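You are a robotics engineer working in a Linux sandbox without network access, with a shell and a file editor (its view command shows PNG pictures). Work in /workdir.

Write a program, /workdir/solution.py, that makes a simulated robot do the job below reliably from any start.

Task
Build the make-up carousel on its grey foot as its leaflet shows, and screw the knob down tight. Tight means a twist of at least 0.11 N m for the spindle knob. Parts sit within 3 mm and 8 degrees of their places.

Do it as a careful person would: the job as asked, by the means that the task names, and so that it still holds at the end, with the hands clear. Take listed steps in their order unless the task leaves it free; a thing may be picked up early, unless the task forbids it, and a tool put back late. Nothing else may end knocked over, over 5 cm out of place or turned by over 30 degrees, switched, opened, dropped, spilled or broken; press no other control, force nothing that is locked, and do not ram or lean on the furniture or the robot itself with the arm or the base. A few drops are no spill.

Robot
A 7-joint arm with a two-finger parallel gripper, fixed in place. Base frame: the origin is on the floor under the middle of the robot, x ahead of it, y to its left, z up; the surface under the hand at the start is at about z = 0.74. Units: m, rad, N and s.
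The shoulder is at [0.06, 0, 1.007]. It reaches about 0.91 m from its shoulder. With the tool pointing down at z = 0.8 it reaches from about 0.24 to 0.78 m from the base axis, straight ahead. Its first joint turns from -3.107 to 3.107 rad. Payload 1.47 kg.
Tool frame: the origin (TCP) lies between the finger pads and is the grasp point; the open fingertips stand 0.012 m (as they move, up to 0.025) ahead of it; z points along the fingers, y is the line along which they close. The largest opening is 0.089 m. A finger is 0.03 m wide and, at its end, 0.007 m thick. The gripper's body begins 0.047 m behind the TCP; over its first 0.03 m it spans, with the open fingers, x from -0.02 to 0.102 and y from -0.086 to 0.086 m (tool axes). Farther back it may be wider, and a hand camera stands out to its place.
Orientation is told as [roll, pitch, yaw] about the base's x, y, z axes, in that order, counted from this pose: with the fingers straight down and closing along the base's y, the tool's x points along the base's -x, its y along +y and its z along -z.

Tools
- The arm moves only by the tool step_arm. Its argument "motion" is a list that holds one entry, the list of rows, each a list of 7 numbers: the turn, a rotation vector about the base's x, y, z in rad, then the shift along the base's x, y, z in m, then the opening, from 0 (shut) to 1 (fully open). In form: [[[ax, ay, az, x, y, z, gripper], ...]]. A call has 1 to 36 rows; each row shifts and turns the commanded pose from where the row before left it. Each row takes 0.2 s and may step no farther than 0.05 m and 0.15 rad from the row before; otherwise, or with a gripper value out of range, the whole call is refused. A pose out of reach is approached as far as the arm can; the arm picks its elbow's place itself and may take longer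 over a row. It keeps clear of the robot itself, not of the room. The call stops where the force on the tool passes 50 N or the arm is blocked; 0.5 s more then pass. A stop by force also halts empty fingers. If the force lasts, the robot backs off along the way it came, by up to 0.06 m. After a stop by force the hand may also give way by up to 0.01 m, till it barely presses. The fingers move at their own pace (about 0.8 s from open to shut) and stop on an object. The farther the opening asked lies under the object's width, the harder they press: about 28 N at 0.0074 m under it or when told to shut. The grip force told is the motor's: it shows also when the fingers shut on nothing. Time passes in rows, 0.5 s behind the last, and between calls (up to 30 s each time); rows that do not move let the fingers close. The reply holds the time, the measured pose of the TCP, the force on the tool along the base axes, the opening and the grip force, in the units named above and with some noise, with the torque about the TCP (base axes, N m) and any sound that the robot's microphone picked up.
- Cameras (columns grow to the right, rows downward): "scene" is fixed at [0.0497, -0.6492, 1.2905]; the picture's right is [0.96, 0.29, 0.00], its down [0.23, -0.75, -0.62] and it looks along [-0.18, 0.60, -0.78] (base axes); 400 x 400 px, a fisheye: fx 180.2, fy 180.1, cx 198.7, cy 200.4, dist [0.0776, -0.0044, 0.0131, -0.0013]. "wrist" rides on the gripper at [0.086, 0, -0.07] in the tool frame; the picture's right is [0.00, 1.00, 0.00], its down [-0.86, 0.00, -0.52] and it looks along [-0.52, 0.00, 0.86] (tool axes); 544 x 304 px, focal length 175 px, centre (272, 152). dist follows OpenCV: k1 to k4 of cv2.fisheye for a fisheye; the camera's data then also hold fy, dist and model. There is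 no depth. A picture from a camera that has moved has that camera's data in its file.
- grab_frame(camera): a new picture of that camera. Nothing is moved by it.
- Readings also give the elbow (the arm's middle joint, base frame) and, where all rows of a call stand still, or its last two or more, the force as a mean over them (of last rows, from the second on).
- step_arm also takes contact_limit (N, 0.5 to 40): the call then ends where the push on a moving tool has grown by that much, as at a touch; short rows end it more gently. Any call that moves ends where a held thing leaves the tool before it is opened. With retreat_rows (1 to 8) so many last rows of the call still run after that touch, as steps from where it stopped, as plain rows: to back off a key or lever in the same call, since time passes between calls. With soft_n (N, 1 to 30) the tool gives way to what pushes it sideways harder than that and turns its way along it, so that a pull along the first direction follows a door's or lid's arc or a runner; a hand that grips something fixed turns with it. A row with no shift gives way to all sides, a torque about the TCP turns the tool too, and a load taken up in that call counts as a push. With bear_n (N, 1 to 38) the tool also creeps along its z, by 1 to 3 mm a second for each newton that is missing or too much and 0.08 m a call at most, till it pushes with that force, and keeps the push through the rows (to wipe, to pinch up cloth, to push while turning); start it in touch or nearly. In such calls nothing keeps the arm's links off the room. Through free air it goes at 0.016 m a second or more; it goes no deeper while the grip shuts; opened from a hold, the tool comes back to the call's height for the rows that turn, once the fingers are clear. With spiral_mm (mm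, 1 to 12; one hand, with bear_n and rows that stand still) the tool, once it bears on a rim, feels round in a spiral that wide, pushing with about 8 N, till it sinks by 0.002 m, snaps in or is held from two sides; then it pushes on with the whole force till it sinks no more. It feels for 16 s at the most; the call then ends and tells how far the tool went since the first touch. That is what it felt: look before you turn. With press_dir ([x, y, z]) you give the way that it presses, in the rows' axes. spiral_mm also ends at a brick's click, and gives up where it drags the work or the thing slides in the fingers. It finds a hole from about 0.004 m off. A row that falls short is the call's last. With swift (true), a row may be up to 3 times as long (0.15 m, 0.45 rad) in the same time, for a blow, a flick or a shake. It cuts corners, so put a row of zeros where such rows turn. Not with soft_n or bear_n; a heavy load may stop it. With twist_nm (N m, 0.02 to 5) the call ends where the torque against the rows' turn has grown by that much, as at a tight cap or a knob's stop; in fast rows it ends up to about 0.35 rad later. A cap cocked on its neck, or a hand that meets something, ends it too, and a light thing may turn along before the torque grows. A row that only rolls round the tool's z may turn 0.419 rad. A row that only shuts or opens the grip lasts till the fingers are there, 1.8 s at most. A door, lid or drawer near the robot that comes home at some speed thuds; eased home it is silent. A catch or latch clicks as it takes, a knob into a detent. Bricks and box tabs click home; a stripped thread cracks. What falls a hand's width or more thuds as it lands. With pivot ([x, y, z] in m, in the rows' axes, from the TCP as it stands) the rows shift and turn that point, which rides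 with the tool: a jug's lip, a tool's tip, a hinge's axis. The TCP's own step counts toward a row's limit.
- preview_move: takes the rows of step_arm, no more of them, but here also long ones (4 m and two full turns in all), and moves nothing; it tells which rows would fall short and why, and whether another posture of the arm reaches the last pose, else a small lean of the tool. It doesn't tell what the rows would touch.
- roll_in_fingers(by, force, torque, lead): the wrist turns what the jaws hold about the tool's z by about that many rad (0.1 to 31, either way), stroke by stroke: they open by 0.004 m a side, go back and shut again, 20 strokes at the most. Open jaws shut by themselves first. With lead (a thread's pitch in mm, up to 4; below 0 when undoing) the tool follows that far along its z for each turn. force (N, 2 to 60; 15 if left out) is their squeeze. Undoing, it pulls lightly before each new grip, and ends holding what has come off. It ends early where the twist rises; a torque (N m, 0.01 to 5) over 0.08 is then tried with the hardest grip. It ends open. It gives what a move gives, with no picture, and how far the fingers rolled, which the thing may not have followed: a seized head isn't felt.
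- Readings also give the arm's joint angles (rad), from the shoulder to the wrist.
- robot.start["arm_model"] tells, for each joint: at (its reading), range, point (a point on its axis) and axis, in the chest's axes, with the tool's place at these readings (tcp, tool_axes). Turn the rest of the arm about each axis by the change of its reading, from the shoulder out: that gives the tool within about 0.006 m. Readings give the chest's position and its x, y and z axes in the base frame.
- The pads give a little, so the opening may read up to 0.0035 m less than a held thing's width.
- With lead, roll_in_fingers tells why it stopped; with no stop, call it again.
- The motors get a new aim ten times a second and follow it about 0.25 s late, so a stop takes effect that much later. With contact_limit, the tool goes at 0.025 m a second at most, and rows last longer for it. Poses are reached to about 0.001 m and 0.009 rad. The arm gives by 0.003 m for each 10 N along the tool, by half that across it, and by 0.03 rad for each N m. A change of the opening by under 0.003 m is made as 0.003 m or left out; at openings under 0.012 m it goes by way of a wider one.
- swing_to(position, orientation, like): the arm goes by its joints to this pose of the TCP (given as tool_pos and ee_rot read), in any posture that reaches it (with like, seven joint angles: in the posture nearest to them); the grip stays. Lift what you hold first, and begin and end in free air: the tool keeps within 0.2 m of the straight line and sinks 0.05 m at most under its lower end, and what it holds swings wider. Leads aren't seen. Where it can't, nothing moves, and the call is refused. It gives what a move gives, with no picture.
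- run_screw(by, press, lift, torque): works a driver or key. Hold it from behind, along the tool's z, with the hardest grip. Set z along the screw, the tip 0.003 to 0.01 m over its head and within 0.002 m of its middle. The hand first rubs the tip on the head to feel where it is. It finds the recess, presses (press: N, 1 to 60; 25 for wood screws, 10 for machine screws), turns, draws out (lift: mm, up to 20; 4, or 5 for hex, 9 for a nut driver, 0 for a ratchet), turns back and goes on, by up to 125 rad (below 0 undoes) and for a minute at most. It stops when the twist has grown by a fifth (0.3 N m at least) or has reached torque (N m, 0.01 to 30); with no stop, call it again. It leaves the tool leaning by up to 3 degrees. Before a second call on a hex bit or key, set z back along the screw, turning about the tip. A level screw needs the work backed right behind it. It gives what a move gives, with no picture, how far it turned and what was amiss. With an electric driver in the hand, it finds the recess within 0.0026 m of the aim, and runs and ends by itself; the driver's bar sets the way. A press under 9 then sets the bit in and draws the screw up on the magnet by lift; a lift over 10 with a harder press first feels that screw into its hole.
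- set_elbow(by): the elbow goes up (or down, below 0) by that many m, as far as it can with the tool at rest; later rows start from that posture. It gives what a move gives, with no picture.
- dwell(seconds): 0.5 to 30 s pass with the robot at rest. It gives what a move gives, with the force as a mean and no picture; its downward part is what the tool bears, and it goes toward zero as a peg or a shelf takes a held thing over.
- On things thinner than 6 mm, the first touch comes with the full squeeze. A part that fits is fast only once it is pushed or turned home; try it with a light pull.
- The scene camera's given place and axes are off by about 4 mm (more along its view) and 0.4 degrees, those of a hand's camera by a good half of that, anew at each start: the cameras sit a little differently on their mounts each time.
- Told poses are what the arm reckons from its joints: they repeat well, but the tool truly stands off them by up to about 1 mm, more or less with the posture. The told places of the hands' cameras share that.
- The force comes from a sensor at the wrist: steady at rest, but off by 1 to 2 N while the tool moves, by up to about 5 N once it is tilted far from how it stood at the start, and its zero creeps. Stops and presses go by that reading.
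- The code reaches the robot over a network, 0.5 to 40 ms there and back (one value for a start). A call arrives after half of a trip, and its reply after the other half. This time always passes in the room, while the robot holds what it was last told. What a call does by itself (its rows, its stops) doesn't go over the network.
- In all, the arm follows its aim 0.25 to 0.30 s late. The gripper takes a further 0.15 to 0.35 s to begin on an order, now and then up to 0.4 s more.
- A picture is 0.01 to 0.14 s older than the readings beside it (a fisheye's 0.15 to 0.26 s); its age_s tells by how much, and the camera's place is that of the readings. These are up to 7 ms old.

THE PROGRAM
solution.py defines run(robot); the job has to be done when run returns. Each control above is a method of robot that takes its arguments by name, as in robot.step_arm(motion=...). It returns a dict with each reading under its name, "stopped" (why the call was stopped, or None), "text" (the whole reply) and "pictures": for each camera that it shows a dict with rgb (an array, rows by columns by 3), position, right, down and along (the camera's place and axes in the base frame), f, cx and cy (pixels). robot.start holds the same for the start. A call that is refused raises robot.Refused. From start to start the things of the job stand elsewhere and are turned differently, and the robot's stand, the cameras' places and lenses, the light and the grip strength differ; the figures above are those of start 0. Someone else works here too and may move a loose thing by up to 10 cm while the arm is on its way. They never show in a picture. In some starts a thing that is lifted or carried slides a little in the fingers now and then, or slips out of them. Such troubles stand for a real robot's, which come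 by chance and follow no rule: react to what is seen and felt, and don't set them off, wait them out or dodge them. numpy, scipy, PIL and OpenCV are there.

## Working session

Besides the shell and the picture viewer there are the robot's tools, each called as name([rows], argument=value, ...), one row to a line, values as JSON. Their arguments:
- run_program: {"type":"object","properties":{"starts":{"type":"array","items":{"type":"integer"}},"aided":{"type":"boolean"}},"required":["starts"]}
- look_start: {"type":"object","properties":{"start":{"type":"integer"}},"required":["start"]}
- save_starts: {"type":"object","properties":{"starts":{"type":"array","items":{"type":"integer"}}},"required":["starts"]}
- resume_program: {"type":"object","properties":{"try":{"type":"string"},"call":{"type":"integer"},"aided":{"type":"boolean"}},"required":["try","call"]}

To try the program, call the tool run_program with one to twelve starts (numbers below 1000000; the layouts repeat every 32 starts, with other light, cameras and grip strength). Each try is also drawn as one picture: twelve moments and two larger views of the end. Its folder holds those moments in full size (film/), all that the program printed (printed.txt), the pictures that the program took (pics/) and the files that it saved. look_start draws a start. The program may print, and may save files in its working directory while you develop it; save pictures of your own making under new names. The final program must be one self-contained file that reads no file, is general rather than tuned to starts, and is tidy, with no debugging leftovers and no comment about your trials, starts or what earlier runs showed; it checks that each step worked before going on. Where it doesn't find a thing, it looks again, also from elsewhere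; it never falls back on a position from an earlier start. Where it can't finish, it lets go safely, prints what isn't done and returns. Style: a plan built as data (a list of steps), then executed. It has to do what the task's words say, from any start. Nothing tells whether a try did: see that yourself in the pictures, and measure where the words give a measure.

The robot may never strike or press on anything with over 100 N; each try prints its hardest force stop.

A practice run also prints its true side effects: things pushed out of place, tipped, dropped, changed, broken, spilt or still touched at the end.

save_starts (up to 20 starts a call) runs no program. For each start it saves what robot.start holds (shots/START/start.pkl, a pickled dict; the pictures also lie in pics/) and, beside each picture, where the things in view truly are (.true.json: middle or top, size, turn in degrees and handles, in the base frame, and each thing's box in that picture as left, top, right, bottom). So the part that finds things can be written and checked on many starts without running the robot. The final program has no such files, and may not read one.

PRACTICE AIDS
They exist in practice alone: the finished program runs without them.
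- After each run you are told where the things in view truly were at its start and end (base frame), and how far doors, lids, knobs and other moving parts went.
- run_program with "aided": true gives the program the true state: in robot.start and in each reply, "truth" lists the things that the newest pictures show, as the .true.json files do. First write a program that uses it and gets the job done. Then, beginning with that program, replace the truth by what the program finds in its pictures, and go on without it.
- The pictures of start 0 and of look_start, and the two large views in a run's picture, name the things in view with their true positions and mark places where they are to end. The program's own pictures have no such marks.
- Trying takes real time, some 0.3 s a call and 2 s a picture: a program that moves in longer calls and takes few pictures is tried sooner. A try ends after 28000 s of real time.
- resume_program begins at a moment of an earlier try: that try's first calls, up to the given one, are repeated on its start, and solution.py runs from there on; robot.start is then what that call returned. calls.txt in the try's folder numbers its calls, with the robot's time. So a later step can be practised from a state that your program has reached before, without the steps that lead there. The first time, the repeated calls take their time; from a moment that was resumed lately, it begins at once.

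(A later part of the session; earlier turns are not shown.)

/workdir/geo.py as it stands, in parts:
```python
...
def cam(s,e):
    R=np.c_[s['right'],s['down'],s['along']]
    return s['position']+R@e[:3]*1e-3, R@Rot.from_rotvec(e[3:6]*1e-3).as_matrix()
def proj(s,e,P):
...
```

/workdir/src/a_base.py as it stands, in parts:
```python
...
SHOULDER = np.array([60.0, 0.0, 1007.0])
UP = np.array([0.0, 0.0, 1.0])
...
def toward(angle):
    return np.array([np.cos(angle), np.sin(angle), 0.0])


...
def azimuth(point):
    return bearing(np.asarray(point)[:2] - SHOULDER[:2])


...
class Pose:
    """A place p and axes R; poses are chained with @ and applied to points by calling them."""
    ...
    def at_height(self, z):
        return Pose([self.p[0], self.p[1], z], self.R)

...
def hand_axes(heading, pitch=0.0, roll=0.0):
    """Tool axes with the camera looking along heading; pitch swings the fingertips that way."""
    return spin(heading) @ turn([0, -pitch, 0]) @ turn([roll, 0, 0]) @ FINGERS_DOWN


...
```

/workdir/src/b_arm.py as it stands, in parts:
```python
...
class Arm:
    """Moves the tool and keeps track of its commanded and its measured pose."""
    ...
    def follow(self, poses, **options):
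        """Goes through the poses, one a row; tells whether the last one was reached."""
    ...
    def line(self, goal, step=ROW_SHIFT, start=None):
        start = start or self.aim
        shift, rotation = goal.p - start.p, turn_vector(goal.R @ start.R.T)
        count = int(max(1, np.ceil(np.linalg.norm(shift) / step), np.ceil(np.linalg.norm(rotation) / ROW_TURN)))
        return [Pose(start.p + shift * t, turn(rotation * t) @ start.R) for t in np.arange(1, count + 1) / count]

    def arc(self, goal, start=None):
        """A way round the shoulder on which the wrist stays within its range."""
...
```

View /workdir/v/a.png

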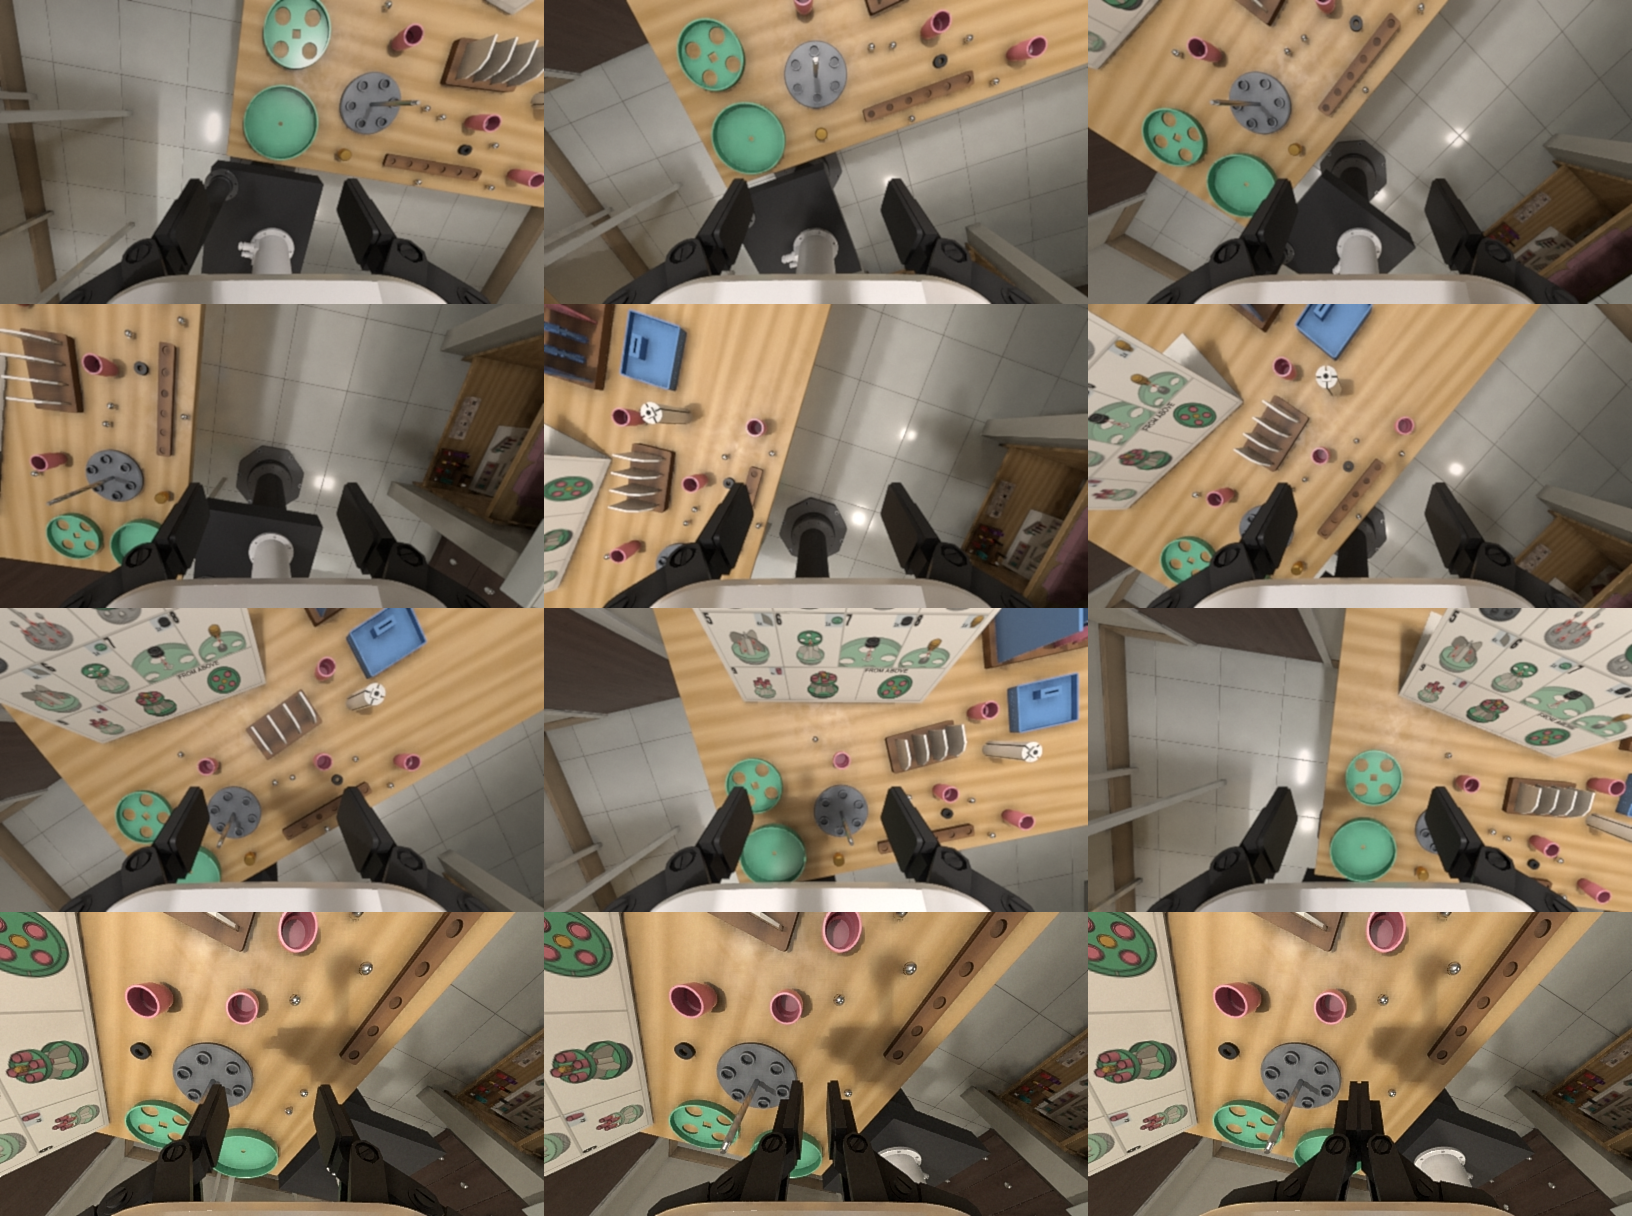

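```bash
cd /workdir
cat src/a_base.py src/b_arm.py > solution.py; cat >> solution.py <<'EOF'
import pickle, time
def run(robot):
    a = Arm(robot); out = []
    T = {t['name']: t for t in robot.start['truth']}
    F = 1000 * np.array(T['carousel foot']['centre']); az = azimuth(F)
    def go(P):
        ok = a.follow(a.arc(P) + [P, P])
        if not ok: print('NOT OK', a.reply['text'][-300:])
        return ok
    def shot():
        r = robot.grab_frame(camera='wrist'); out.append(dict(pic=r['pictures']['wrist'], truth=r.get('truth'), reply={k: v for k, v in a.reply.items() if k not in ('truth', 'pictures')}))
    up = a.aim.at_height(1070); a.follow(a.line(up))
    for r, lean, sides in [(330, 0.40, [25, -10, -45]), (580, 0.40, [-50, -30, -10, 10, 30])]:
        for s in sides:
            side = az + np.radians(s)
            go(Pose(SHOULDER * [1, 1, 0] + r * toward(side) + 1070 * UP, hand_axes(side + np.pi, -lean))); shot()
    go(Pose([F[0], F[1], 1000], hand_axes(az + np.pi)))
    for psi in (180, 60, 300):
        go(Pose([F[0], F[1], 925], hand_axes(az + np.radians(psi)))); shot()
    pickle.dump(out, open('survey.pkl', 'wb'))
EOF
```

```text
(no output)
```

run_program(starts=[0,1,4,8,12,14,18,19,22,25,27,31], aided=true)

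```text
start 0: the program ran to its end; ended at 35 s after 24 calls; force stops 0; side effects: none; picture: runs/008_start0/film.png
truly, at the start (base frame, m): carousel foot middle [0.451, -0.114, 0.812], turned -179.0 degrees; turntable dish middle [0.329, 0.072, 0.752], turned -173.0 degrees; grooved column middle [0.469, -0.54, 0.785], turned 91.0 degrees; dish divider middle [0.515, -0.335, 0.775], turned -180.0 degrees; dish divider middle [0.515, -0.375, 0.775], turned -180.0 degrees; dish divider middle [0.515, -0.415, 0.775], turned -180.0 degrees; dish divider middle [0.515, -0.455, 0.775], turned -180.0 degrees; cup deck middle [0.519, 0.053, 0.748], turned -92.0 degrees; brush cup middle [0.445, -0.262, 0.762], turned -164.0 degrees; brush cup middle [0.286, -0.587, 0.762], turned 48.0 degrees; brush cup middle [0.554, -0.221, 0.762], turned 180.0 degrees; brush cup middle [0.421, -0.358, 0.762], turned -134.0 degrees; bearing ball middle [0.294, -0.1, 0.748], turned -92.0 degrees; bearing ball middle [0.389, -0.462, 0.748], turned -108.0 degrees; bearing ball middle [0.29, -0.155, 0.748], turned -34.0 degrees; bearing ball middle [0.368, -0.405, 0.748], turned 172.0 degrees
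truly, at the end (base frame, m): carousel foot middle [0.451, -0.114, 0.812], turned -179.0 degrees; turntable dish middle [0.329, 0.072, 0.752], turned -173.0 degrees; grooved column middle [0.469, -0.54, 0.785], turned 91.0 degrees; dish divider middle [0.515, -0.335, 0.775], turned -180.0 degrees; dish divider middle [0.515, -0.375, 0.775], turned -180.0 degrees; dish divider middle [0.515, -0.415, 0.775], turned -180.0 degrees; dish divider middle [0.515, -0.455, 0.775], turned -180.0 degrees; cup deck middle [0.519, 0.053, 0.748], turned -92.0 degrees; brush cup middle [0.445, -0.262, 0.762], turned -164.0 degrees; brush cup middle [0.286, -0.587, 0.762], turned 48.0 degrees; brush cup middle [0.554, -0.221, 0.762], turned 180.0 degrees; brush cup middle [0.421, -0.358, 0.762], turned -134.0 degrees; bearing ball middle [0.294, -0.1, 0.748], turned -92.0 degrees; bearing ball middle [0.389, -0.462, 0.748], turned -108.0 degrees; bearing ball middle [0.29, -0.155, 0.748], turned -34.0 degrees; bearing ball middle [0.368, -0.405, 0.748], turned 172.0 degrees

start 1: the program ran to its end; ended at 36 s after 24 calls; force stops 0; side effects: none; picture: runs/008_start1/film.png
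truly, at the start (base frame, m): carousel foot middle [0.476, -0.125, 0.812], turned 177.0 degrees; turntable dish middle [0.329, 0.084, 0.752], turned -96.0 degrees; grooved column middle [0.332, -0.39, 0.785], turned 163.0 degrees; dish divider middle [0.515, -0.285, 0.775], turned -180.0 degrees; dish divider middle [0.515, -0.325, 0.775], turned -180.0 degrees; dish divider middle [0.515, -0.365, 0.775], turned -180.0 degrees; dish divider middle [0.515, -0.405, 0.775], turned -180.0 degrees; cup deck middle [0.538, 0.072, 0.748], turned -89.0 degrees; brush cup middle [0.325, -0.071, 0.762], turned 3.0 degrees; brush cup middle [0.342, -0.301, 0.762], turned -125.0 degrees; brush cup middle [0.42, -0.324, 0.762], turned 84.0 degrees; brush cup middle [0.285, -0.575, 0.762], turned 122.0 degrees; bearing ball middle [0.212, -0.342, 0.748], turned -31.0 degrees; bearing ball middle [0.313, -0.117, 0.748], turned 133.0 degrees; bearing ball middle [0.362, -0.134, 0.748], turned -63.0 degrees; bearing ball middle [0.423, -0.227, 0.748], turned -90.0 degrees
truly, at the end (base frame, m): carousel foot middle [0.476, -0.125, 0.812], turned 177.0 degrees; turntable dish middle [0.329, 0.084, 0.752], turned -96.0 degrees; grooved column middle [0.332, -0.39, 0.785], turned 163.0 degrees; dish divider middle [0.515, -0.285, 0.775], turned -180.0 degrees; dish divider middle [0.515, -0.325, 0.775], turned -180.0 degrees; dish divider middle [0.515, -0.365, 0.775], turned -180.0 degrees; dish divider middle [0.515, -0.405, 0.775], turned -180.0 degrees; cup deck middle [0.538, 0.072, 0.748], turned -89.0 degrees; brush cup middle [0.325, -0.071, 0.762], turned 3.0 degrees; brush cup middle [0.342, -0.301, 0.762], turned -125.0 degrees; brush cup middle [0.42, -0.324,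 0.762], turned 84.0 degrees; brush cup middle [0.285, -0.575, 0.762], turned 122.0 degrees; bearing ball middle [0.212, -0.342, 0.748], turned -31.0 degrees; bearing ball middle [0.313, -0.117, 0.748], turned 133.0 degrees; bearing ball middle [0.362, -0.134, 0.748], turned -63.0 degrees; bearing ball middle [0.423, -0.227, 0.748], turned -90.0 degrees

start 4: the program ran to its end; ended at 36 s after 24 calls; force stops 0; side effects: none; picture: runs/008_start4/film.png
truly, at the start (base frame, m): carousel foot middle [0.376, -0.174, 0.812], turned -84.0 degrees; turntable dish middle [0.31, 0.05, 0.752], turned 18.0 degrees; grooved column middle [0.388, -0.436, 0.785], turned -118.0 degrees; dish divider middle [0.545, -0.303, 0.775], turned 180.0 degrees; dish divider middle [0.545, -0.343, 0.775], turned 180.0 degrees; dish divider middle [0.544, -0.383, 0.775], turned 180.0 degrees; dish divider middle [0.544, -0.423, 0.775], turned 180.0 degrees; cup deck middle [0.521, 0.042, 0.748], turned 99.0 degrees; brush cup middle [0.565, -0.196, 0.762], turned 5.0 degrees; brush cup middle [0.31, -0.629, 0.762], turned 35.0 degrees; brush cup middle [0.32, -0.43, 0.762], turned 14.0 degrees; brush cup middle [0.454, -0.537, 0.762], turned 111.0 degrees; spindle collar middle [0.325, -0.521, 0.745], turned -122.0 degrees; spindle knob middle [0.336, -0.311, 0.753], turned -44.0 degrees; ball block middle [0.26, -0.37, 0.746], turned -90.0 degrees
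truly, at the end (base frame, m): carousel foot middle [0.376, -0.174, 0.812], turned -84.0 degrees; turntable dish middle [0.31, 0.05, 0.752], turned 18.0 degrees; grooved column middle [0.388, -0.436, 0.785], turned -118.0 degrees; dish divider middle [0.545, -0.303, 0.775], turned 180.0 degrees; dish divider middle [0.545, -0.343, 0.775], turned 180.0 degrees; dish divider middle [0.544, -0.383, 0.775], turned 180.0 degrees; dish divider middle [0.544, -0.423, 0.775], turned 180.0 degrees; cup deck middle [0.521, 0.042, 0.748], turned 99.0 degrees; brush cup middle [0.565, -0.196, 0.762], turned 5.0 degrees; brush cup middle [0.31, -0.629, 0.762], turned 35.0 degrees; brush cup middle [0.32, -0.43, 0.762], turned 14.0 degrees; brush cup middle [0.454, -0.537, 0.762], turned 111.0 degrees; bearing ball middle [0.507, -0.122, 0.748], turned -67.0 degrees; bearing ball middle [0.443, -0.324, 0.748], turned -67.0 degrees; bearing ball middle [0.262, -0.21, 0.748], turned 102.0 degrees; bearing ball middle [0.296, -0.571, 0.748], turned 29.0 degrees

start 8: the program ran to its end; ended at 34 s after 24 calls; force stops 0; side effects: none; picture: runs/008_start8/film.png
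truly, at the start (base frame, m): carousel foot middle [0.283, 0.594, 0.812], turned -45.0 degrees; turntable dish middle [0.054, 0.667, 0.752], turned -45.0 degrees; grooved column middle [0.421, 0.67, 0.785], turned -45.0 degrees; dish divider middle [0.458, 0.531, 0.775], turned -131.0 degrees; dish divider middle [0.488, 0.505, 0.775], turned -131.0 degrees; dish divider middle [0.518, 0.479, 0.775], turned -131.0 degrees; dish divider middle [0.549, 0.453, 0.775], turned -131.0 degrees; cup deck middle [0.196, 0.8, 0.748], turned -46.0 degrees; brush cup middle [0.472, 0.291, 0.762], turned 65.0 degrees; brush cup middle [0.365, 0.405, 0.762], turned 180.0 degrees; brush cup middle [0.345, 0.486, 0.762], turned -6.0 degrees; brush cup middle [0.552, 0.36, 0.762], turned 47.0 degrees; bearing ball middle [0.217, 0.681, 0.748], turned 2.0 degrees; bearing ball middle [0.172, 0.624, 0.748], turned -9.0 degrees; bearing ball middle [0.134, 0.579, 0.748], turned -155.0 degrees; spindle collar middle [0.647, 0.443, 0.745], turned 2.0 degrees
truly, at the end (base frame, m): carousel foot middle [0.283, 0.594, 0.812], turned -45.0 degrees; turntable dish middle [0.054, 0.667, 0.752], turned -45.0 degrees; grooved column middle [0.421, 0.67, 0.785], turned -45.0 degrees; dish divider middle [0.458, 0.531, 0.775], turned -131.0 degrees; dish divider middle [0.488, 0.505, 0.775], turned -131.0 degrees; dish divider middle [0.518, 0.479, 0.775], turned -131.0 degrees; dish divider middle [0.549, 0.453, 0.775], turned -131.0 degrees; cup deck middle [0.196, 0.8, 0.748], turned -46.0 degrees; brush cup middle [0.472, 0.291, 0.762], turned 65.0 degrees; brush cup middle [0.365, 0.405, 0.762], turned 180.0 degrees; brush cup middle [0.345, 0.486, 0.762], turned -6.0 degrees;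 brush cup middle [0.552, 0.36, 0.762], turned 47.0 degrees; bearing ball middle [0.399, 0.558, 0.748], turned -90.0 degrees; bearing ball middle [0.217, 0.681, 0.748], turned 2.0 degrees; bearing ball middle [0.172, 0.624, 0.748], turned -9.0 degrees; bearing ball middle [0.412, 0.368, 0.748], turned -87.0 degrees

start 12: the program ran to its end; ended at 33 s after 24 calls; force stops 0; side effects: none; picture: runs/008_start12/film.png
truly, at the start (base frame, m): carousel foot middle [0.126, 0.463, 0.812], turned 0.0 degrees; turntable dish middle [-0.084, 0.388, 0.752], turned 1.0 degrees; grooved column middle [0.493, 0.56, 0.785], turned 27.0 degrees; dish divider middle [0.275, 0.577, 0.775], turned -78.0 degrees; dish divider middle [0.314, 0.585, 0.775], turned -78.0 degrees; dish divider middle [0.353, 0.593, 0.775], turned -78.0 degrees; dish divider middle [0.392, 0.602, 0.775], turned -78.0 degrees; cup deck middle [-0.063, 0.607, 0.748], turned -14.0 degrees; brush cup middle [0.234, 0.4, 0.762], turned 85.0 degrees; brush cup middle [0.504, 0.308, 0.762], turned 158.0 degrees; brush cup middle [0.295, 0.376, 0.762], turned -30.0 degrees; brush cup middle [0.176, 0.592, 0.762], turned 57.0 degrees; bearing ball middle [0.527, 0.356, 0.748], turned -36.0 degrees; spindle collar middle [0.428, 0.441, 0.745], turned 164.0 degrees; spindle knob middle [0.076, 0.303, 0.753], turned -78.0 degrees
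truly, at the end (base frame, m): carousel foot middle [0.126, 0.463, 0.812], turned 0.0 degrees; turntable dish middle [-0.084, 0.388, 0.752], turned 1.0 degrees; grooved column middle [0.493, 0.56, 0.785], turned 27.0 degrees; dish divider middle [0.275, 0.577, 0.775], turned -78.0 degrees; dish divider middle [0.314, 0.585, 0.775], turned -78.0 degrees; dish divider middle [0.353, 0.593, 0.775], turned -78.0 degrees; dish divider middle [0.392, 0.602, 0.775], turned -78.0 degrees; cup deck middle [-0.063, 0.607, 0.748], turned -14.0 degrees; brush cup middle [0.234, 0.4, 0.762], turned 85.0 degrees; brush cup middle [0.504, 0.308, 0.762], turned 158.0 degrees; brush cup middle [0.295, 0.376, 0.762], turned -30.0 degrees; brush cup middle [0.176, 0.592, 0.762], turned 57.0 degrees; bearing ball middle [0.366, 0.447, 0.748], turned -95.0 degrees; bearing ball middle [0.527, 0.356, 0.748], turned -36.0 degrees; bearing ball middle [0.326, 0.458, 0.748], turned -112.0 degrees; bearing ball middle [0.123, 0.359, 0.748], turned 109.0 degrees

start 14: the program ran to its end; ended at 36 s after 24 calls; force stops 0; side effects: none; picture: runs/008_start14/film.png
truly, at the start (base frame, m): carousel foot middle [0.379, -0.156, 0.812], turned 87.0 degrees; turntable dish middle [0.307, 0.046, 0.752], turned -89.0 degrees; grooved column middle [0.386, -0.291, 0.785], turned -23.0 degrees; dish divider middle [0.482, -0.309, 0.775], turned -169.0 degrees; dish divider middle [0.49, -0.348, 0.775], turned -169.0 degrees; dish divider middle [0.498, -0.387, 0.775], turned -169.0 degrees; dish divider middle [0.505, -0.426, 0.775], turned -169.0 degrees; cup deck middle [0.533, 0.046, 0.748], turned -92.0 degrees; brush cup middle [0.323, -0.472, 0.762],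 turned -165.0 degrees; brush cup middle [0.343, -0.385, 0.762], turned -52.0 degrees; brush cup middle [0.617, -0.417, 0.762], turned 105.0 degrees; brush cup middle [0.28, -0.598, 0.762], turned -170.0 degrees; bearing ball middle [0.523, -0.079, 0.748], turned 138.0 degrees; bearing ball middle [0.485, -0.079, 0.748], turned 165.0 degrees; bearing ball middle [0.212, -0.103, 0.748], turned 129.0 degrees; bearing ball middle [0.288, -0.528, 0.748], turned -93.0 degrees
truly, at the end (base frame, m): carousel foot middle [0.379, -0.156, 0.812], turned 87.0 degrees; turntable dish middle [0.307, 0.046, 0.752], turned -89.0 degrees; grooved column middle [0.386, -0.291, 0.785], turned -23.0 degrees; dish divider middle [0.482, -0.309, 0.775], turned -169.0 degrees; dish divider middle [0.49, -0.348, 0.775], turned -169.0 degrees; dish divider middle [0.498, -0.387, 0.775], turned -169.0 degrees; dish divider middle [0.505, -0.426, 0.775], turned -169.0 degrees; cup deck middle [0.533, 0.046, 0.748], turned -92.0 degrees; brush cup middle [0.323, -0.472, 0.762], turned -165.0 degrees; brush cup middle [0.343, -0.385, 0.762], turned -52.0 degrees; brush cup middle [0.617, -0.417, 0.762], turned 105.0 degrees; brush cup middle [0.28, -0.598, 0.762], turned -170.0 degrees; bearing ball middle [0.523, -0.079, 0.748], turned 138.0 degrees; bearing ball middle [0.485, -0.079, 0.748], turned 165.0 degrees; bearing ball middle [0.212, -0.103, 0.748], turned 129.0 degrees; bearing ball middle [0.502, -0.169, 0.748], turned -146.0 degrees

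start 18: the program ran to its end; ended at 34 s after 24 calls; force stops 0; side effects: none; picture: runs/008_start18/film.png
truly, at the start (base frame, m): carousel foot middle [0.257, 0.461, 0.812], turned -4.0 degrees; turntable dish middle [0.025, 0.383, 0.752], turned -6.0 degrees; grooved column middle [0.397, 0.44, 0.785], turned 86.0 degrees; dish divider middle [0.393, 0.574, 0.775], turned -93.0 degrees; dish divider middle [0.433, 0.573, 0.775], turned -93.0 degrees; dish divider middle [0.472, 0.571, 0.775], turned -93.0 degrees; dish divider middle [0.512, 0.569, 0.775], turned -93.0 degrees; cup deck middle [0.028, 0.572, 0.748], turned 1.0 degrees; brush cup middle [0.532, 0.428, 0.762], turned 118.0 degrees; brush cup middle [0.223, 0.284, 0.762], turned 62.0 degrees; brush cup middle [0.647, 0.336, 0.762], turned 60.0 degrees; brush cup middle [0.47, 0.436, 0.762], turned 97.0 degrees; bearing ball middle [0.42, 0.358, 0.748], turned 114.0 degrees; bearing ball middle [0.174, 0.343, 0.748], turned 50.0 degrees; bearing ball middle [0.291, 0.28, 0.748], turned -101.0 degrees; spindle collar middle [0.237, 0.344, 0.745], turned -18.0 degrees
truly, at the end (base frame, m): carousel foot middle [0.257, 0.461, 0.812], turned -4.0 degrees; turntable dish middle [0.025, 0.383, 0.752], turned -6.0 degrees; grooved column middle [0.397, 0.44, 0.785], turned 86.0 degrees; dish divider middle [0.393, 0.574, 0.775], turned -93.0 degrees; dish divider middle [0.433, 0.573, 0.775], turned -93.0 degrees; dish divider middle [0.472, 0.571, 0.775], turned -93.0 degrees; dish divider middle [0.512, 0.569, 0.775], turned -93.0 degrees; cup deck middle [0.028, 0.572, 0.748], turned 1.0 degrees; brush cup middle [0.532, 0.428, 0.762], turned 118.0 degrees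; brush cup middle [0.223, 0.284, 0.762], turned 62.0 degrees; brush cup middle [0.647, 0.336, 0.762], turned 60.0 degrees; brush cup middle [0.47, 0.436, 0.762], turned 97.0 degrees; bearing ball middle [0.497, 0.371, 0.748], turned 19.0 degrees; bearing ball middle [0.42, 0.358, 0.748], turned 114.0 degrees; bearing ball middle [0.174, 0.343, 0.748], turned 50.0 degrees; bearing ball middle [0.291, 0.28, 0.748], turned -101.0 degrees

start 19: the program ran to its end; ended at 36 s after 24 calls; force stops 0; side effects: none; picture: runs/008_start19/film.png
truly, at the start (base frame, m): carousel foot middle [0.4, -0.194, 0.812], turned 3.0 degrees; turntable dish middle [0.328, 0.02, 0.752], turned -90.0 degrees; grooved column middle [0.562, -0.214, 0.785], turned 165.0 degrees; dish divider middle [0.522, -0.327, 0.775], turned -176.0 degrees; dish divider middle [0.524, -0.367, 0.775], turned -176.0 degrees; dish divider middle [0.527, -0.407, 0.775], turned -176.0 degrees; dish divider middle [0.53, -0.447, 0.775], turned -176.0 degrees; cup deck middle [0.524, 0.019, 0.748], turned -59.0 degrees; brush cup middle [0.456, -0.551, 0.762], turned -180.0 degrees; brush cup middle [0.273, -0.206, 0.762], turned 5.0 degrees; brush cup middle [0.413, -0.37, 0.762], turned 109.0 degrees; brush cup middle [0.347, -0.471, 0.762], turned 30.0 degrees; bearing ball middle [0.499, -0.255, 0.748], turned -90.0 degrees; bearing ball middle [0.439, -0.457, 0.748], turned 153.0 degrees; bearing ball middle [0.353, -0.408, 0.748], turned 166.0 degrees; spindle collar middle [0.363, -0.304, 0.745], turned -40.0 degrees
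truly, at the end (base frame, m): carousel foot middle [0.4, -0.194, 0.812], turned 3.0 degrees; turntable dish middle [0.328, 0.02, 0.752], turned -90.0 degrees; grooved column middle [0.562, -0.214, 0.785], turned 165.0 degrees; dish divider middle [0.522, -0.327, 0.775], turned -176.0 degrees; dish divider middle [0.524, -0.367, 0.775], turned -176.0 degrees; dish divider middle [0.527, -0.407, 0.775], turned -176.0 degrees; dish divider middle [0.53, -0.447, 0.775], turned -176.0 degrees; cup deck middle [0.524, 0.019, 0.748], turned -59.0 degrees; brush cup middle [0.456, -0.551, 0.762], turned -180.0 degrees; brush cup middle [0.273, -0.206, 0.762], turned 5.0 degrees; brush cup middle [0.413, -0.37, 0.762], turned 109.0 degrees; brush cup middle [0.347, -0.471, 0.762], turned 30.0 degrees; bearing ball middle [0.499, -0.255, 0.748], turned -90.0 degrees; bearing ball middle [0.247, -0.507, 0.748], turned -54.0 degrees; bearing ball middle [0.439, -0.457, 0.748], turned 153.0 degrees; bearing ball middle [0.353, -0.408, 0.748], turned 166.0 degrees

start 22: the program ran to its end; ended at 34 s after 24 calls; force stops 0; side effects: none; picture: runs/008_start22/film.png
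truly, at the start (base frame, m): carousel foot middle [0.219, 0.489, 0.812], turned -1.0 degrees; turntable dish middle [0.018, 0.377, 0.752], turned -86.0 degrees; grooved column middle [0.286, 0.621, 0.785], turned 11.0 degrees; dish divider middle [0.381, 0.569, 0.775], turned -90.0 degrees; dish divider middle [0.421, 0.569, 0.775], turned -90.0 degrees; dish divider middle [0.461, 0.569, 0.775], turned -90.0 degrees; dish divider middle [0.501, 0.569, 0.775], turned -90.0 degrees; cup deck middle [0.042, 0.576, 0.748], turned -2.0 degrees; brush cup middle [0.576, 0.433, 0.762], turned 143.0 degrees; brush cup middle [0.625, 0.539, 0.762], turned 102.0 degrees; brush cup middle [0.421, 0.467, 0.762], turned 91.0 degrees; brush cup middle [0.492, 0.472, 0.762], turned -152.0 degrees; bearing ball middle [0.578, 0.269, 0.748], turned -13.0 degrees; bearing ball middle [0.53, 0.289, 0.748], turned 54.0 degrees; bearing ball middle [0.502, 0.363, 0.756], turned 169.0 degrees; bearing ball middle [0.343, 0.475, 0.748], turned 62.0 degrees
truly, at the end (base frame, m): carousel foot middle [0.219, 0.489, 0.812], turned -1.0 degrees; turntable dish middle [0.018, 0.377, 0.752], turned -86.0 degrees; grooved column middle [0.286, 0.621, 0.785], turned 11.0 degrees; dish divider middle [0.381, 0.569, 0.775], turned -90.0 degrees; dish divider middle [0.421, 0.569, 0.775], turned -90.0 degrees; dish divider middle [0.461, 0.569, 0.775], turned -90.0 degrees; dish divider middle [0.501, 0.569, 0.775], turned -90.0 degrees; cup deck middle [0.042, 0.576, 0.748], turned -2.0 degrees; brush cup middle [0.576, 0.433, 0.762], turned 143.0 degrees; brush cup middle [0.625, 0.539, 0.762], turned 102.0 degrees; brush cup middle [0.421, 0.467, 0.762], turned 91.0 degrees; brush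 cup middle [0.492, 0.472, 0.762], turned -152.0 degrees; bearing ball middle [0.22, 0.365, 0.748], turned -66.0 degrees; bearing ball middle [0.275, 0.283, 0.748], turned 26.0 degrees; bearing ball middle [0.343, 0.475, 0.748], turned 62.0 degrees; spindle collar middle [0.21, 0.608, 0.745], turned 124.0 degrees

start 25: the program ran to its end; ended at 34 s after 24 calls; force stops 0; side effects: none; picture: runs/008_start25/film.png
truly, at the start (base frame, m): carousel foot middle [0.172, 0.458, 0.812], turned 2.0 degrees; turntable dish middle [-0.03, 0.371, 0.752], turned 9.0 degrees; grooved column middle [0.172, 0.581, 0.785], turned -111.0 degrees; dish divider middle [0.33, 0.557, 0.775], turned -88.0 degrees; dish divider middle [0.37, 0.559, 0.775], turned -88.0 degrees; dish divider middle [0.41, 0.56, 0.775], turned -88.0 degrees; dish divider middle [0.45, 0.561, 0.775], turned -88.0 degrees; cup deck middle [-0.02, 0.564, 0.748], turned 0.0 degrees; brush cup middle [0.186, 0.307, 0.762], turned -68.0 degrees; brush cup middle [0.544, 0.511, 0.762], turned -32.0 degrees; brush cup middle [0.355, 0.455, 0.762], turned -58.0 degrees; brush cup middle [0.513, 0.693, 0.762], turned 69.0 degrees; bearing ball middle [0.273, 0.563, 0.748], turned -29.0 degrees; bearing ball middle [0.546, 0.443, 0.748], turned -99.0 degrees; bearing ball middle [0.483, 0.476, 0.748], turned 135.0 degrees; bearing ball middle [0.453, 0.39, 0.748], turned -70.0 degrees
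truly, at the end (base frame, m): carousel foot middle [0.172, 0.458, 0.812], turned 2.0 degrees; turntable dish middle [-0.03, 0.371, 0.752], turned 9.0 degrees; grooved column middle [0.172, 0.581, 0.785], turned -111.0 degrees; dish divider middle [0.33, 0.557, 0.775], turned -88.0 degrees; dish divider middle [0.37, 0.559, 0.775], turned -88.0 degrees; dish divider middle [0.41, 0.56, 0.775], turned -88.0 degrees; dish divider middle [0.45, 0.561, 0.775], turned -88.0 degrees; cup deck middle [-0.02, 0.564, 0.748], turned 0.0 degrees; brush cup middle [0.186, 0.307, 0.762], turned -68.0 degrees; brush cup middle [0.544, 0.511, 0.762], turned -32.0 degrees; brush cup middle [0.355, 0.455, 0.762], turned -58.0 degrees; brush cup middle [0.513, 0.693, 0.762], turned 69.0 degrees; bearing ball middle [0.273, 0.563, 0.748], turned -29.0 degrees; bearing ball middle [0.291, 0.426, 0.748], turned 70.0 degrees; bearing ball middle [0.546, 0.443, 0.748], turned -99.0 degrees; bearing ball middle [0.483, 0.476, 0.748], turned 135.0 degrees

start 27: the program ran to its end; ended at 33 s after 24 calls; force stops 0; side effects: none; picture: runs/008_start27/film.png
truly, at the start (base frame, m): carousel foot middle [0.22, 0.562, 0.812], turned -94.0 degrees; turntable dish middle [0.012, 0.414, 0.752], turned -2.0 degrees; grooved column middle [0.546, 0.73, 0.785], turned 42.0 degrees; dish divider middle [0.381, 0.618, 0.775], turned -89.0 degrees; dish divider middle [0.421, 0.618, 0.775], turned -89.0 degrees; dish divider middle [0.461, 0.619, 0.775], turned -89.0 degrees; dish divider middle [0.501, 0.62, 0.775], turned -89.0 degrees; cup deck middle [0.035, 0.607, 0.748], turned -98.0 degrees; brush cup middle [0.417, 0.418, 0.762], turned 42.0 degrees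; brush cup middle [0.501, 0.428, 0.762], turned -69.0 degrees; brush cup middle [0.297, 0.677, 0.762], turned -178.0 degrees; brush cup middle [0.562, 0.506, 0.762], turned 149.0 degrees; bearing ball middle [0.161, 0.338, 0.748], turned 80.0 degrees; bearing ball middle [0.451, 0.484, 0.748], turned 142.0 degrees; bearing ball middle [0.216, 0.395, 0.748], turned 169.0 degrees; bearing ball middle [0.162, 0.431, 0.748], turned -150.0 degrees
truly, at the end (base frame, m): carousel foot middle [0.22, 0.562, 0.812], turned -94.0 degrees; turntable dish middle [0.012, 0.414, 0.752], turned -2.0 degrees; grooved column middle [0.546, 0.73, 0.785], turned 42.0 degrees; dish divider middle [0.381, 0.618, 0.775], turned -89.0 degrees; dish divider middle [0.421, 0.618, 0.775], turned -89.0 degrees; dish divider middle [0.461, 0.619, 0.775], turned -89.0 degrees; dish divider middle [0.501, 0.62, 0.775], turned -89.0 degrees; cup deck middle [0.035, 0.607, 0.748], turned -98.0 degrees; brush cup middle [0.417, 0.418, 0.762], turned 42.0 degrees; brush cup middle [0.501, 0.428, 0.762], turned -69.0 degrees; brush cup middle [0.297, 0.677, 0.762], turned -178.0 degrees; brush cup middle [0.562, 0.506, 0.762], turned 149.0 degrees; bearing ball middle [0.161, 0.338, 0.748], turned 80.0 degrees; bearing ball middle [0.451, 0.484, 0.748], turned 142.0 degrees; bearing ball middle [0.216, 0.395, 0.748], turned 169.0 degrees; bearing ball middle [0.162, 0.431, 0.748], turned -150.0 degrees

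start 31: the program ran to its end; ended at 33 s after 24 calls; force stops 0; side effects: none; picture: runs/008_start31/film.png
truly, at the start (base frame, m): carousel foot middle [0.28, 0.47, 0.812], turned 0.0 degrees; turntable dish middle [0.077, 0.344, 0.752], turned -95.0 degrees; grooved column middle [0.717, 0.477, 0.785], turned 169.0 degrees; dish divider middle [0.442, 0.567, 0.775], turned -91.0 degrees; dish divider middle [0.482, 0.566, 0.775], turned -91.0 degrees; dish divider middle [0.522, 0.565, 0.775], turned -91.0 degrees; dish divider middle [0.562, 0.564, 0.775], turned -91.0 degrees; cup deck middle [0.109, 0.554, 0.748], turned 4.0 degrees; brush cup middle [0.53, 0.468, 0.762], turned -29.0 degrees; brush cup middle [0.287, 0.293, 0.762], turned 79.0 degrees; brush cup middle [0.608, 0.663, 0.762], turned 178.0 degrees; brush cup middle [0.648, 0.541, 0.762], turned 2.0 degrees; bearing ball middle [0.301, 0.342, 0.748], turned -3.0 degrees; bearing ball middle [0.329, 0.574, 0.748], turned -134.0 degrees; bearing ball middle [0.381, 0.545, 0.748], turned 89.0 degrees; spindle collar middle [0.431, 0.476, 0.745], turned -148.0 degrees
truly, at the end (base frame, m): carousel foot middle [0.28, 0.47, 0.812], turned 0.0 degrees; turntable dish middle [0.077, 0.344, 0.752], turned -95.0 degrees; grooved column middle [0.717, 0.477, 0.785], turned 169.0 degrees; dish divider middle [0.442, 0.567, 0.775], turned -91.0 degrees; dish divider middle [0.482, 0.566, 0.775], turned -91.0 degrees; dish divider middle [0.522, 0.565, 0.775], turned -91.0 degrees; dish divider middle [0.562, 0.564, 0.775], turned -91.0 degrees; cup deck middle [0.109, 0.554, 0.748], turned 4.0 degrees; brush cup middle [0.53, 0.468, 0.762], turned -29.0 degrees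; brush cup middle [0.287, 0.293, 0.762], turned 79.0 degrees; brush cup middle [0.608, 0.663, 0.762], turned 178.0 degrees; brush cup middle [0.648, 0.541, 0.762], turned 2.0 degrees; bearing ball middle [0.301, 0.342, 0.748], turned -3.0 degrees; bearing ball middle [0.49, 0.396, 0.748], turned -59.0 degrees; bearing ball middle [0.329, 0.574, 0.748], turned -134.0 degrees; bearing ball middle [0.381, 0.545, 0.748], turned 89.0 degrees
```

```bash
cd /workdir; grep -c . runs/008*/printed.txt | tr '\n' ' '; cat > dev.py <<'EOF'
import pickle, glob, json, numpy as np, cv2
def surveys():
    out={}
    for f in sorted(glob.glob('runs/007_start[237]/survey.pkl')+glob.glob('runs/008_*/survey.pkl')):
        out[int(f.split('start')[1].split('/')[0])]=pickle.load(open(f,'rb'))
    return out
def truth(s,S):
    T={}
    L=[t for x in S for t in x['truth']]
    for c in ['wrist','scene']: L+=json.load(open(f'shots/{s}/pics/000_{c}.true.json'))['things']
    for t in L: T[(t['name'].split()[-1],tuple(t['centre']))]=t
    by={}
    for (n,c),t in T.items(): by.setdefault(n,[]).append(np.r_[np.array(c)*1000,np.radians(t['yaw'])])
    return by
def sheet(ims,cols,name,scale=1):
    ims=list(ims)
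    while len(ims)%cols: ims.append(ims[0]*0)
    im=np.vstack([np.hstack(ims[i:i+cols]) for i in range(0,len(ims),cols)])
    if scale!=1: im=cv2.resize(im,None,fx=scale,fy=scale,interpolation=cv2.INTER_AREA if scale<1 else cv2.INTER_CUBIC)
    cv2.imwrite(name,im)
EOF
cat > t1.py <<'EOF'
from dev import *
SS=surveys()
# per-class colours in log-ratio space, relative to the start's wood
import collections
rows=[]
for s,S in SS.items():
    T=truth(s,S); print(s,{k:len(v) for k,v in T.items() if k in('ball','knob','collar','cup')},end=' ')
    acc=collections.defaultdict(list)
    for x in S[:8]:
        p=x['pic']; R=np.c_[p['right'],p['down'],p['along']]; im=cv2.GaussianBlur(p['rgb'].astype(np.float32),(0,0),.7)
        def samp(P):
            X=(np.array(P,float)-p['position']*1000)@R; u=X[:2]/X[2]*p['f']+[271.5,151.5]
            if X[2]>0 and 3<u[0]<540 and 3<u[1]<175: return im[int(round(u[1])),int(round(u[0]))]
        for n,off,z in [('dish',40,744),('foot',25,750),('cup',0,785),('column',13,825),('knob',0,767),('collar',10,750),('ball',0,748)]:
            for t in T.get(n,[]):
                for a in range(4):
                    c=samp([t[0]+off*np.cos(a*1.57+t[3]+.78),t[1]+off*np.sin(a*1.57+t[3]+.78),z])
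                    if c is not None: acc[n].append(c)
        for t in T['ball']:
            for a in range(4):
                c=samp([t[0]+22*np.cos(a*1.57),t[1]+22*np.sin(a*1.57),740])
                if c is not None: acc['wood'].append(c)
    print({k:np.median(v,0).astype(int).tolist() for k,v in acc.items() if k in('wood','foot','knob','collar')})
    rows.append(acc)
im=np.full((900,1500,3),255,np.uint8)
col=dict(wood=(0,160,255),dish=(0,160,0),foot=(128,128,128),cup=(180,0,255),column=(255,200,0),knob=(0,0,160),collar=(0,0,0),ball=(255,0,0))
for acc in rows:
    f=lambda c: np.log(np.array(c)+8.)
    w=np.median(f(acc['wood']),0)
    for k,v in acc.items():
        for c in f(v)-w:
            cv2.circle(im,(int(400+(c[0]-c[1])*400),int(750-(c[2]-c[1])*550)),2,col[k],-1)
            cv2.circle(im,(int(1350+(c[1])*300),int(750-(c[2]-c[1])*550)),2,col[k],-1)
for t in np.arange(-.8,1.3,.2):
    cv2.putText(im,'%.1f'%t,(int(400+t*400),890),0,.4,(0,0,0)); cv2.putText(im,'%.1f'%t,(0,int(750-t*550)),0,.4,(0,0,0))
cv2.imwrite('v/a.png',cv2.resize(im,None,fx=.8,fy=.8,interpolation=cv2.INTER_AREA))
EOF
python3 t1.py
```

```text
runs/008_start0/printed.txt:0 runs/008_start1/printed.txt:0 runs/008_start12/printed.txt:0 runs/008_start14/printed.txt:0 runs/008_start18/printed.txt:0 runs/008_start19/printed.txt:0 runs/008_start22/printed.txt:0 runs/008_start25/printed.txt:0 runs/008_start27/printed.txt:0 runs/008_start31/printed.txt:0 runs/008_start4/printed.txt:0 runs/008_start8/printed.txt:0 2 {'cup': 4, 'ball': 6, 'knob': 1, 'collar': 1} {'foot': [154, 149, 151], 'collar': [110, 100, 90], 'wood': [248, 194, 143], 'knob': [251, 191, 96]}
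3 {'cup': 4, 'ball': 6} {'foot': [144, 152, 154], 'wood': [223, 194, 143]}
7 {'cup': 4, 'ball': 6, 'collar': 1, 'knob': 1} {'foot': [116, 116, 118], 'knob': [144, 109, 52], 'collar': [88, 81, 73], 'wood': [188, 153, 111]}
0 {'cup': 4, 'ball': 6, 'collar': 1, 'knob': 1} {'foot': [124, 122, 118], 'collar': [90, 79, 68], 'wood': [198, 160, 112], 'knob': [192, 160, 86]}
1 {'cup': 4, 'ball': 6, 'collar': 1} {'foot': [146, 152, 149], 'wood': [214, 184, 133]}
12 {'cup': 4, 'ball': 5, 'collar': 1, 'knob': 1} {'foot': [138, 148, 157], 'knob': [167, 138, 73], 'collar': [100, 98, 92], 'wood': [201, 177, 139]}
14 {'cup': 4, 'ball': 6, 'collar': 1, 'knob': 1} {'foot': [135, 129, 126], 'collar': [107, 89, 76], 'wood': [207, 161, 110], 'knob': [254, 219, 163]}
18 {'cup': 4, 'ball': 6, 'knob': 1, 'collar': 1} {'foot': [110, 118, 124], 'knob': [185, 153, 78], 'collar': [79, 74, 69], 'wood': [169, 145, 106]}
19 {'cup': 4, 'ball': 5, 'collar': 1, 'knob': 1} {'foot': [154, 155, 155], 'collar': [132, 116, 99], 'wood': [232, 193, 140]}
22 {'cup': 4, 'ball': 6, 'collar': 1, 'knob': 1} {'foot': [119, 123, 126], 'collar': [81, 76, 68], 'wood': [178, 149, 106], 'knob': [236, 215, 172]}
25 {'cup': 4, 'ball': 5, 'collar': 1, 'knob': 1} {'foot': [116, 122, 128], 'knob': [228, 230, 174], 'collar': [82, 76, 69], 'wood': [173, 148, 111]}
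27 {'cup': 4, 'ball': 6, 'collar': 1} {'foot': [122, 121, 121], 'wood': [190, 154, 112], 'collar': [74, 66, 61]}
31 {'cup': 4, 'ball': 6, 'collar': 1} {'foot': [132, 150, 165], 'collar': [94, 102, 101], 'wood': [200, 186, 149]}
4 {'cup': 4, 'ball': 6, 'collar': 1, 'knob': 1} {'foot': [147, 147, 156], 'knob': [253, 253, 183], 'collar': [98, 87, 82], 'wood': [223, 185, 143]}
8 {'cup': 4, 'ball': 5, 'collar': 1} {'foot': [145, 140, 138], 'collar': [142, 118, 99], 'wood': [213, 171, 121]}
```

View /workdir/v/a.png

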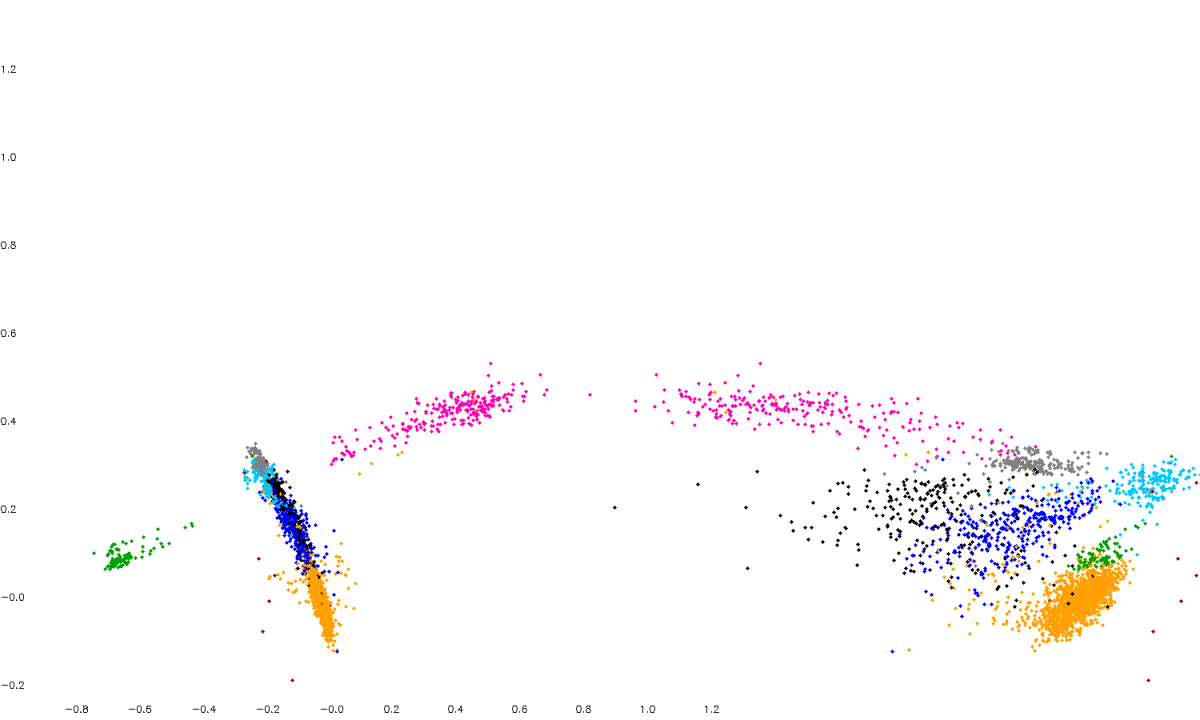

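```bash
cd /workdir
cat > t2.py <<'EOF'
from dev import *
SS=surveys()
def patch(p,c,z,h=36,st=1):
    R=np.c_[p['right'],p['down'],p['along']]
    g=np.arange(-h,h,st); X,Y=np.meshgrid(g+c[0],g+c[1]); P=np.stack([X,Y,X*0+z],-1)
    Q=(P-p['position']*1000)@R; u=(Q[...,:2]/Q[...,2:]*p['f']+[271.5,151.5]).astype(np.float32)
    m=u[len(g)//2,len(g)//2]
    if not(3<m[0]<540 and 3<m[1]<175): return None
    return cv2.remap(p['rgb'][...,::-1].copy(),u[...,0],u[...,1],cv2.INTER_CUBIC)
rows=[]
for s,S in SS.items():
    T=truth(s,S); r=[]
    for n,z,k in [('knob',760,7),('collar',748,5),('ball',748,5),('column',825,5)]:
        L=[patch(x['pic'],T[n][0],z) for x in S[:8]] if n in T else []
        L=[l for l in L if l is not None][:k]
        r+=L+[np.zeros((72,72,3),np.uint8)]*(k-len(L))
    rows.append(np.hstack(r))
cv2.imwrite('v/a.png',np.vstack(rows))
EOF
python3 t2.py
```

```text
(no output)
```

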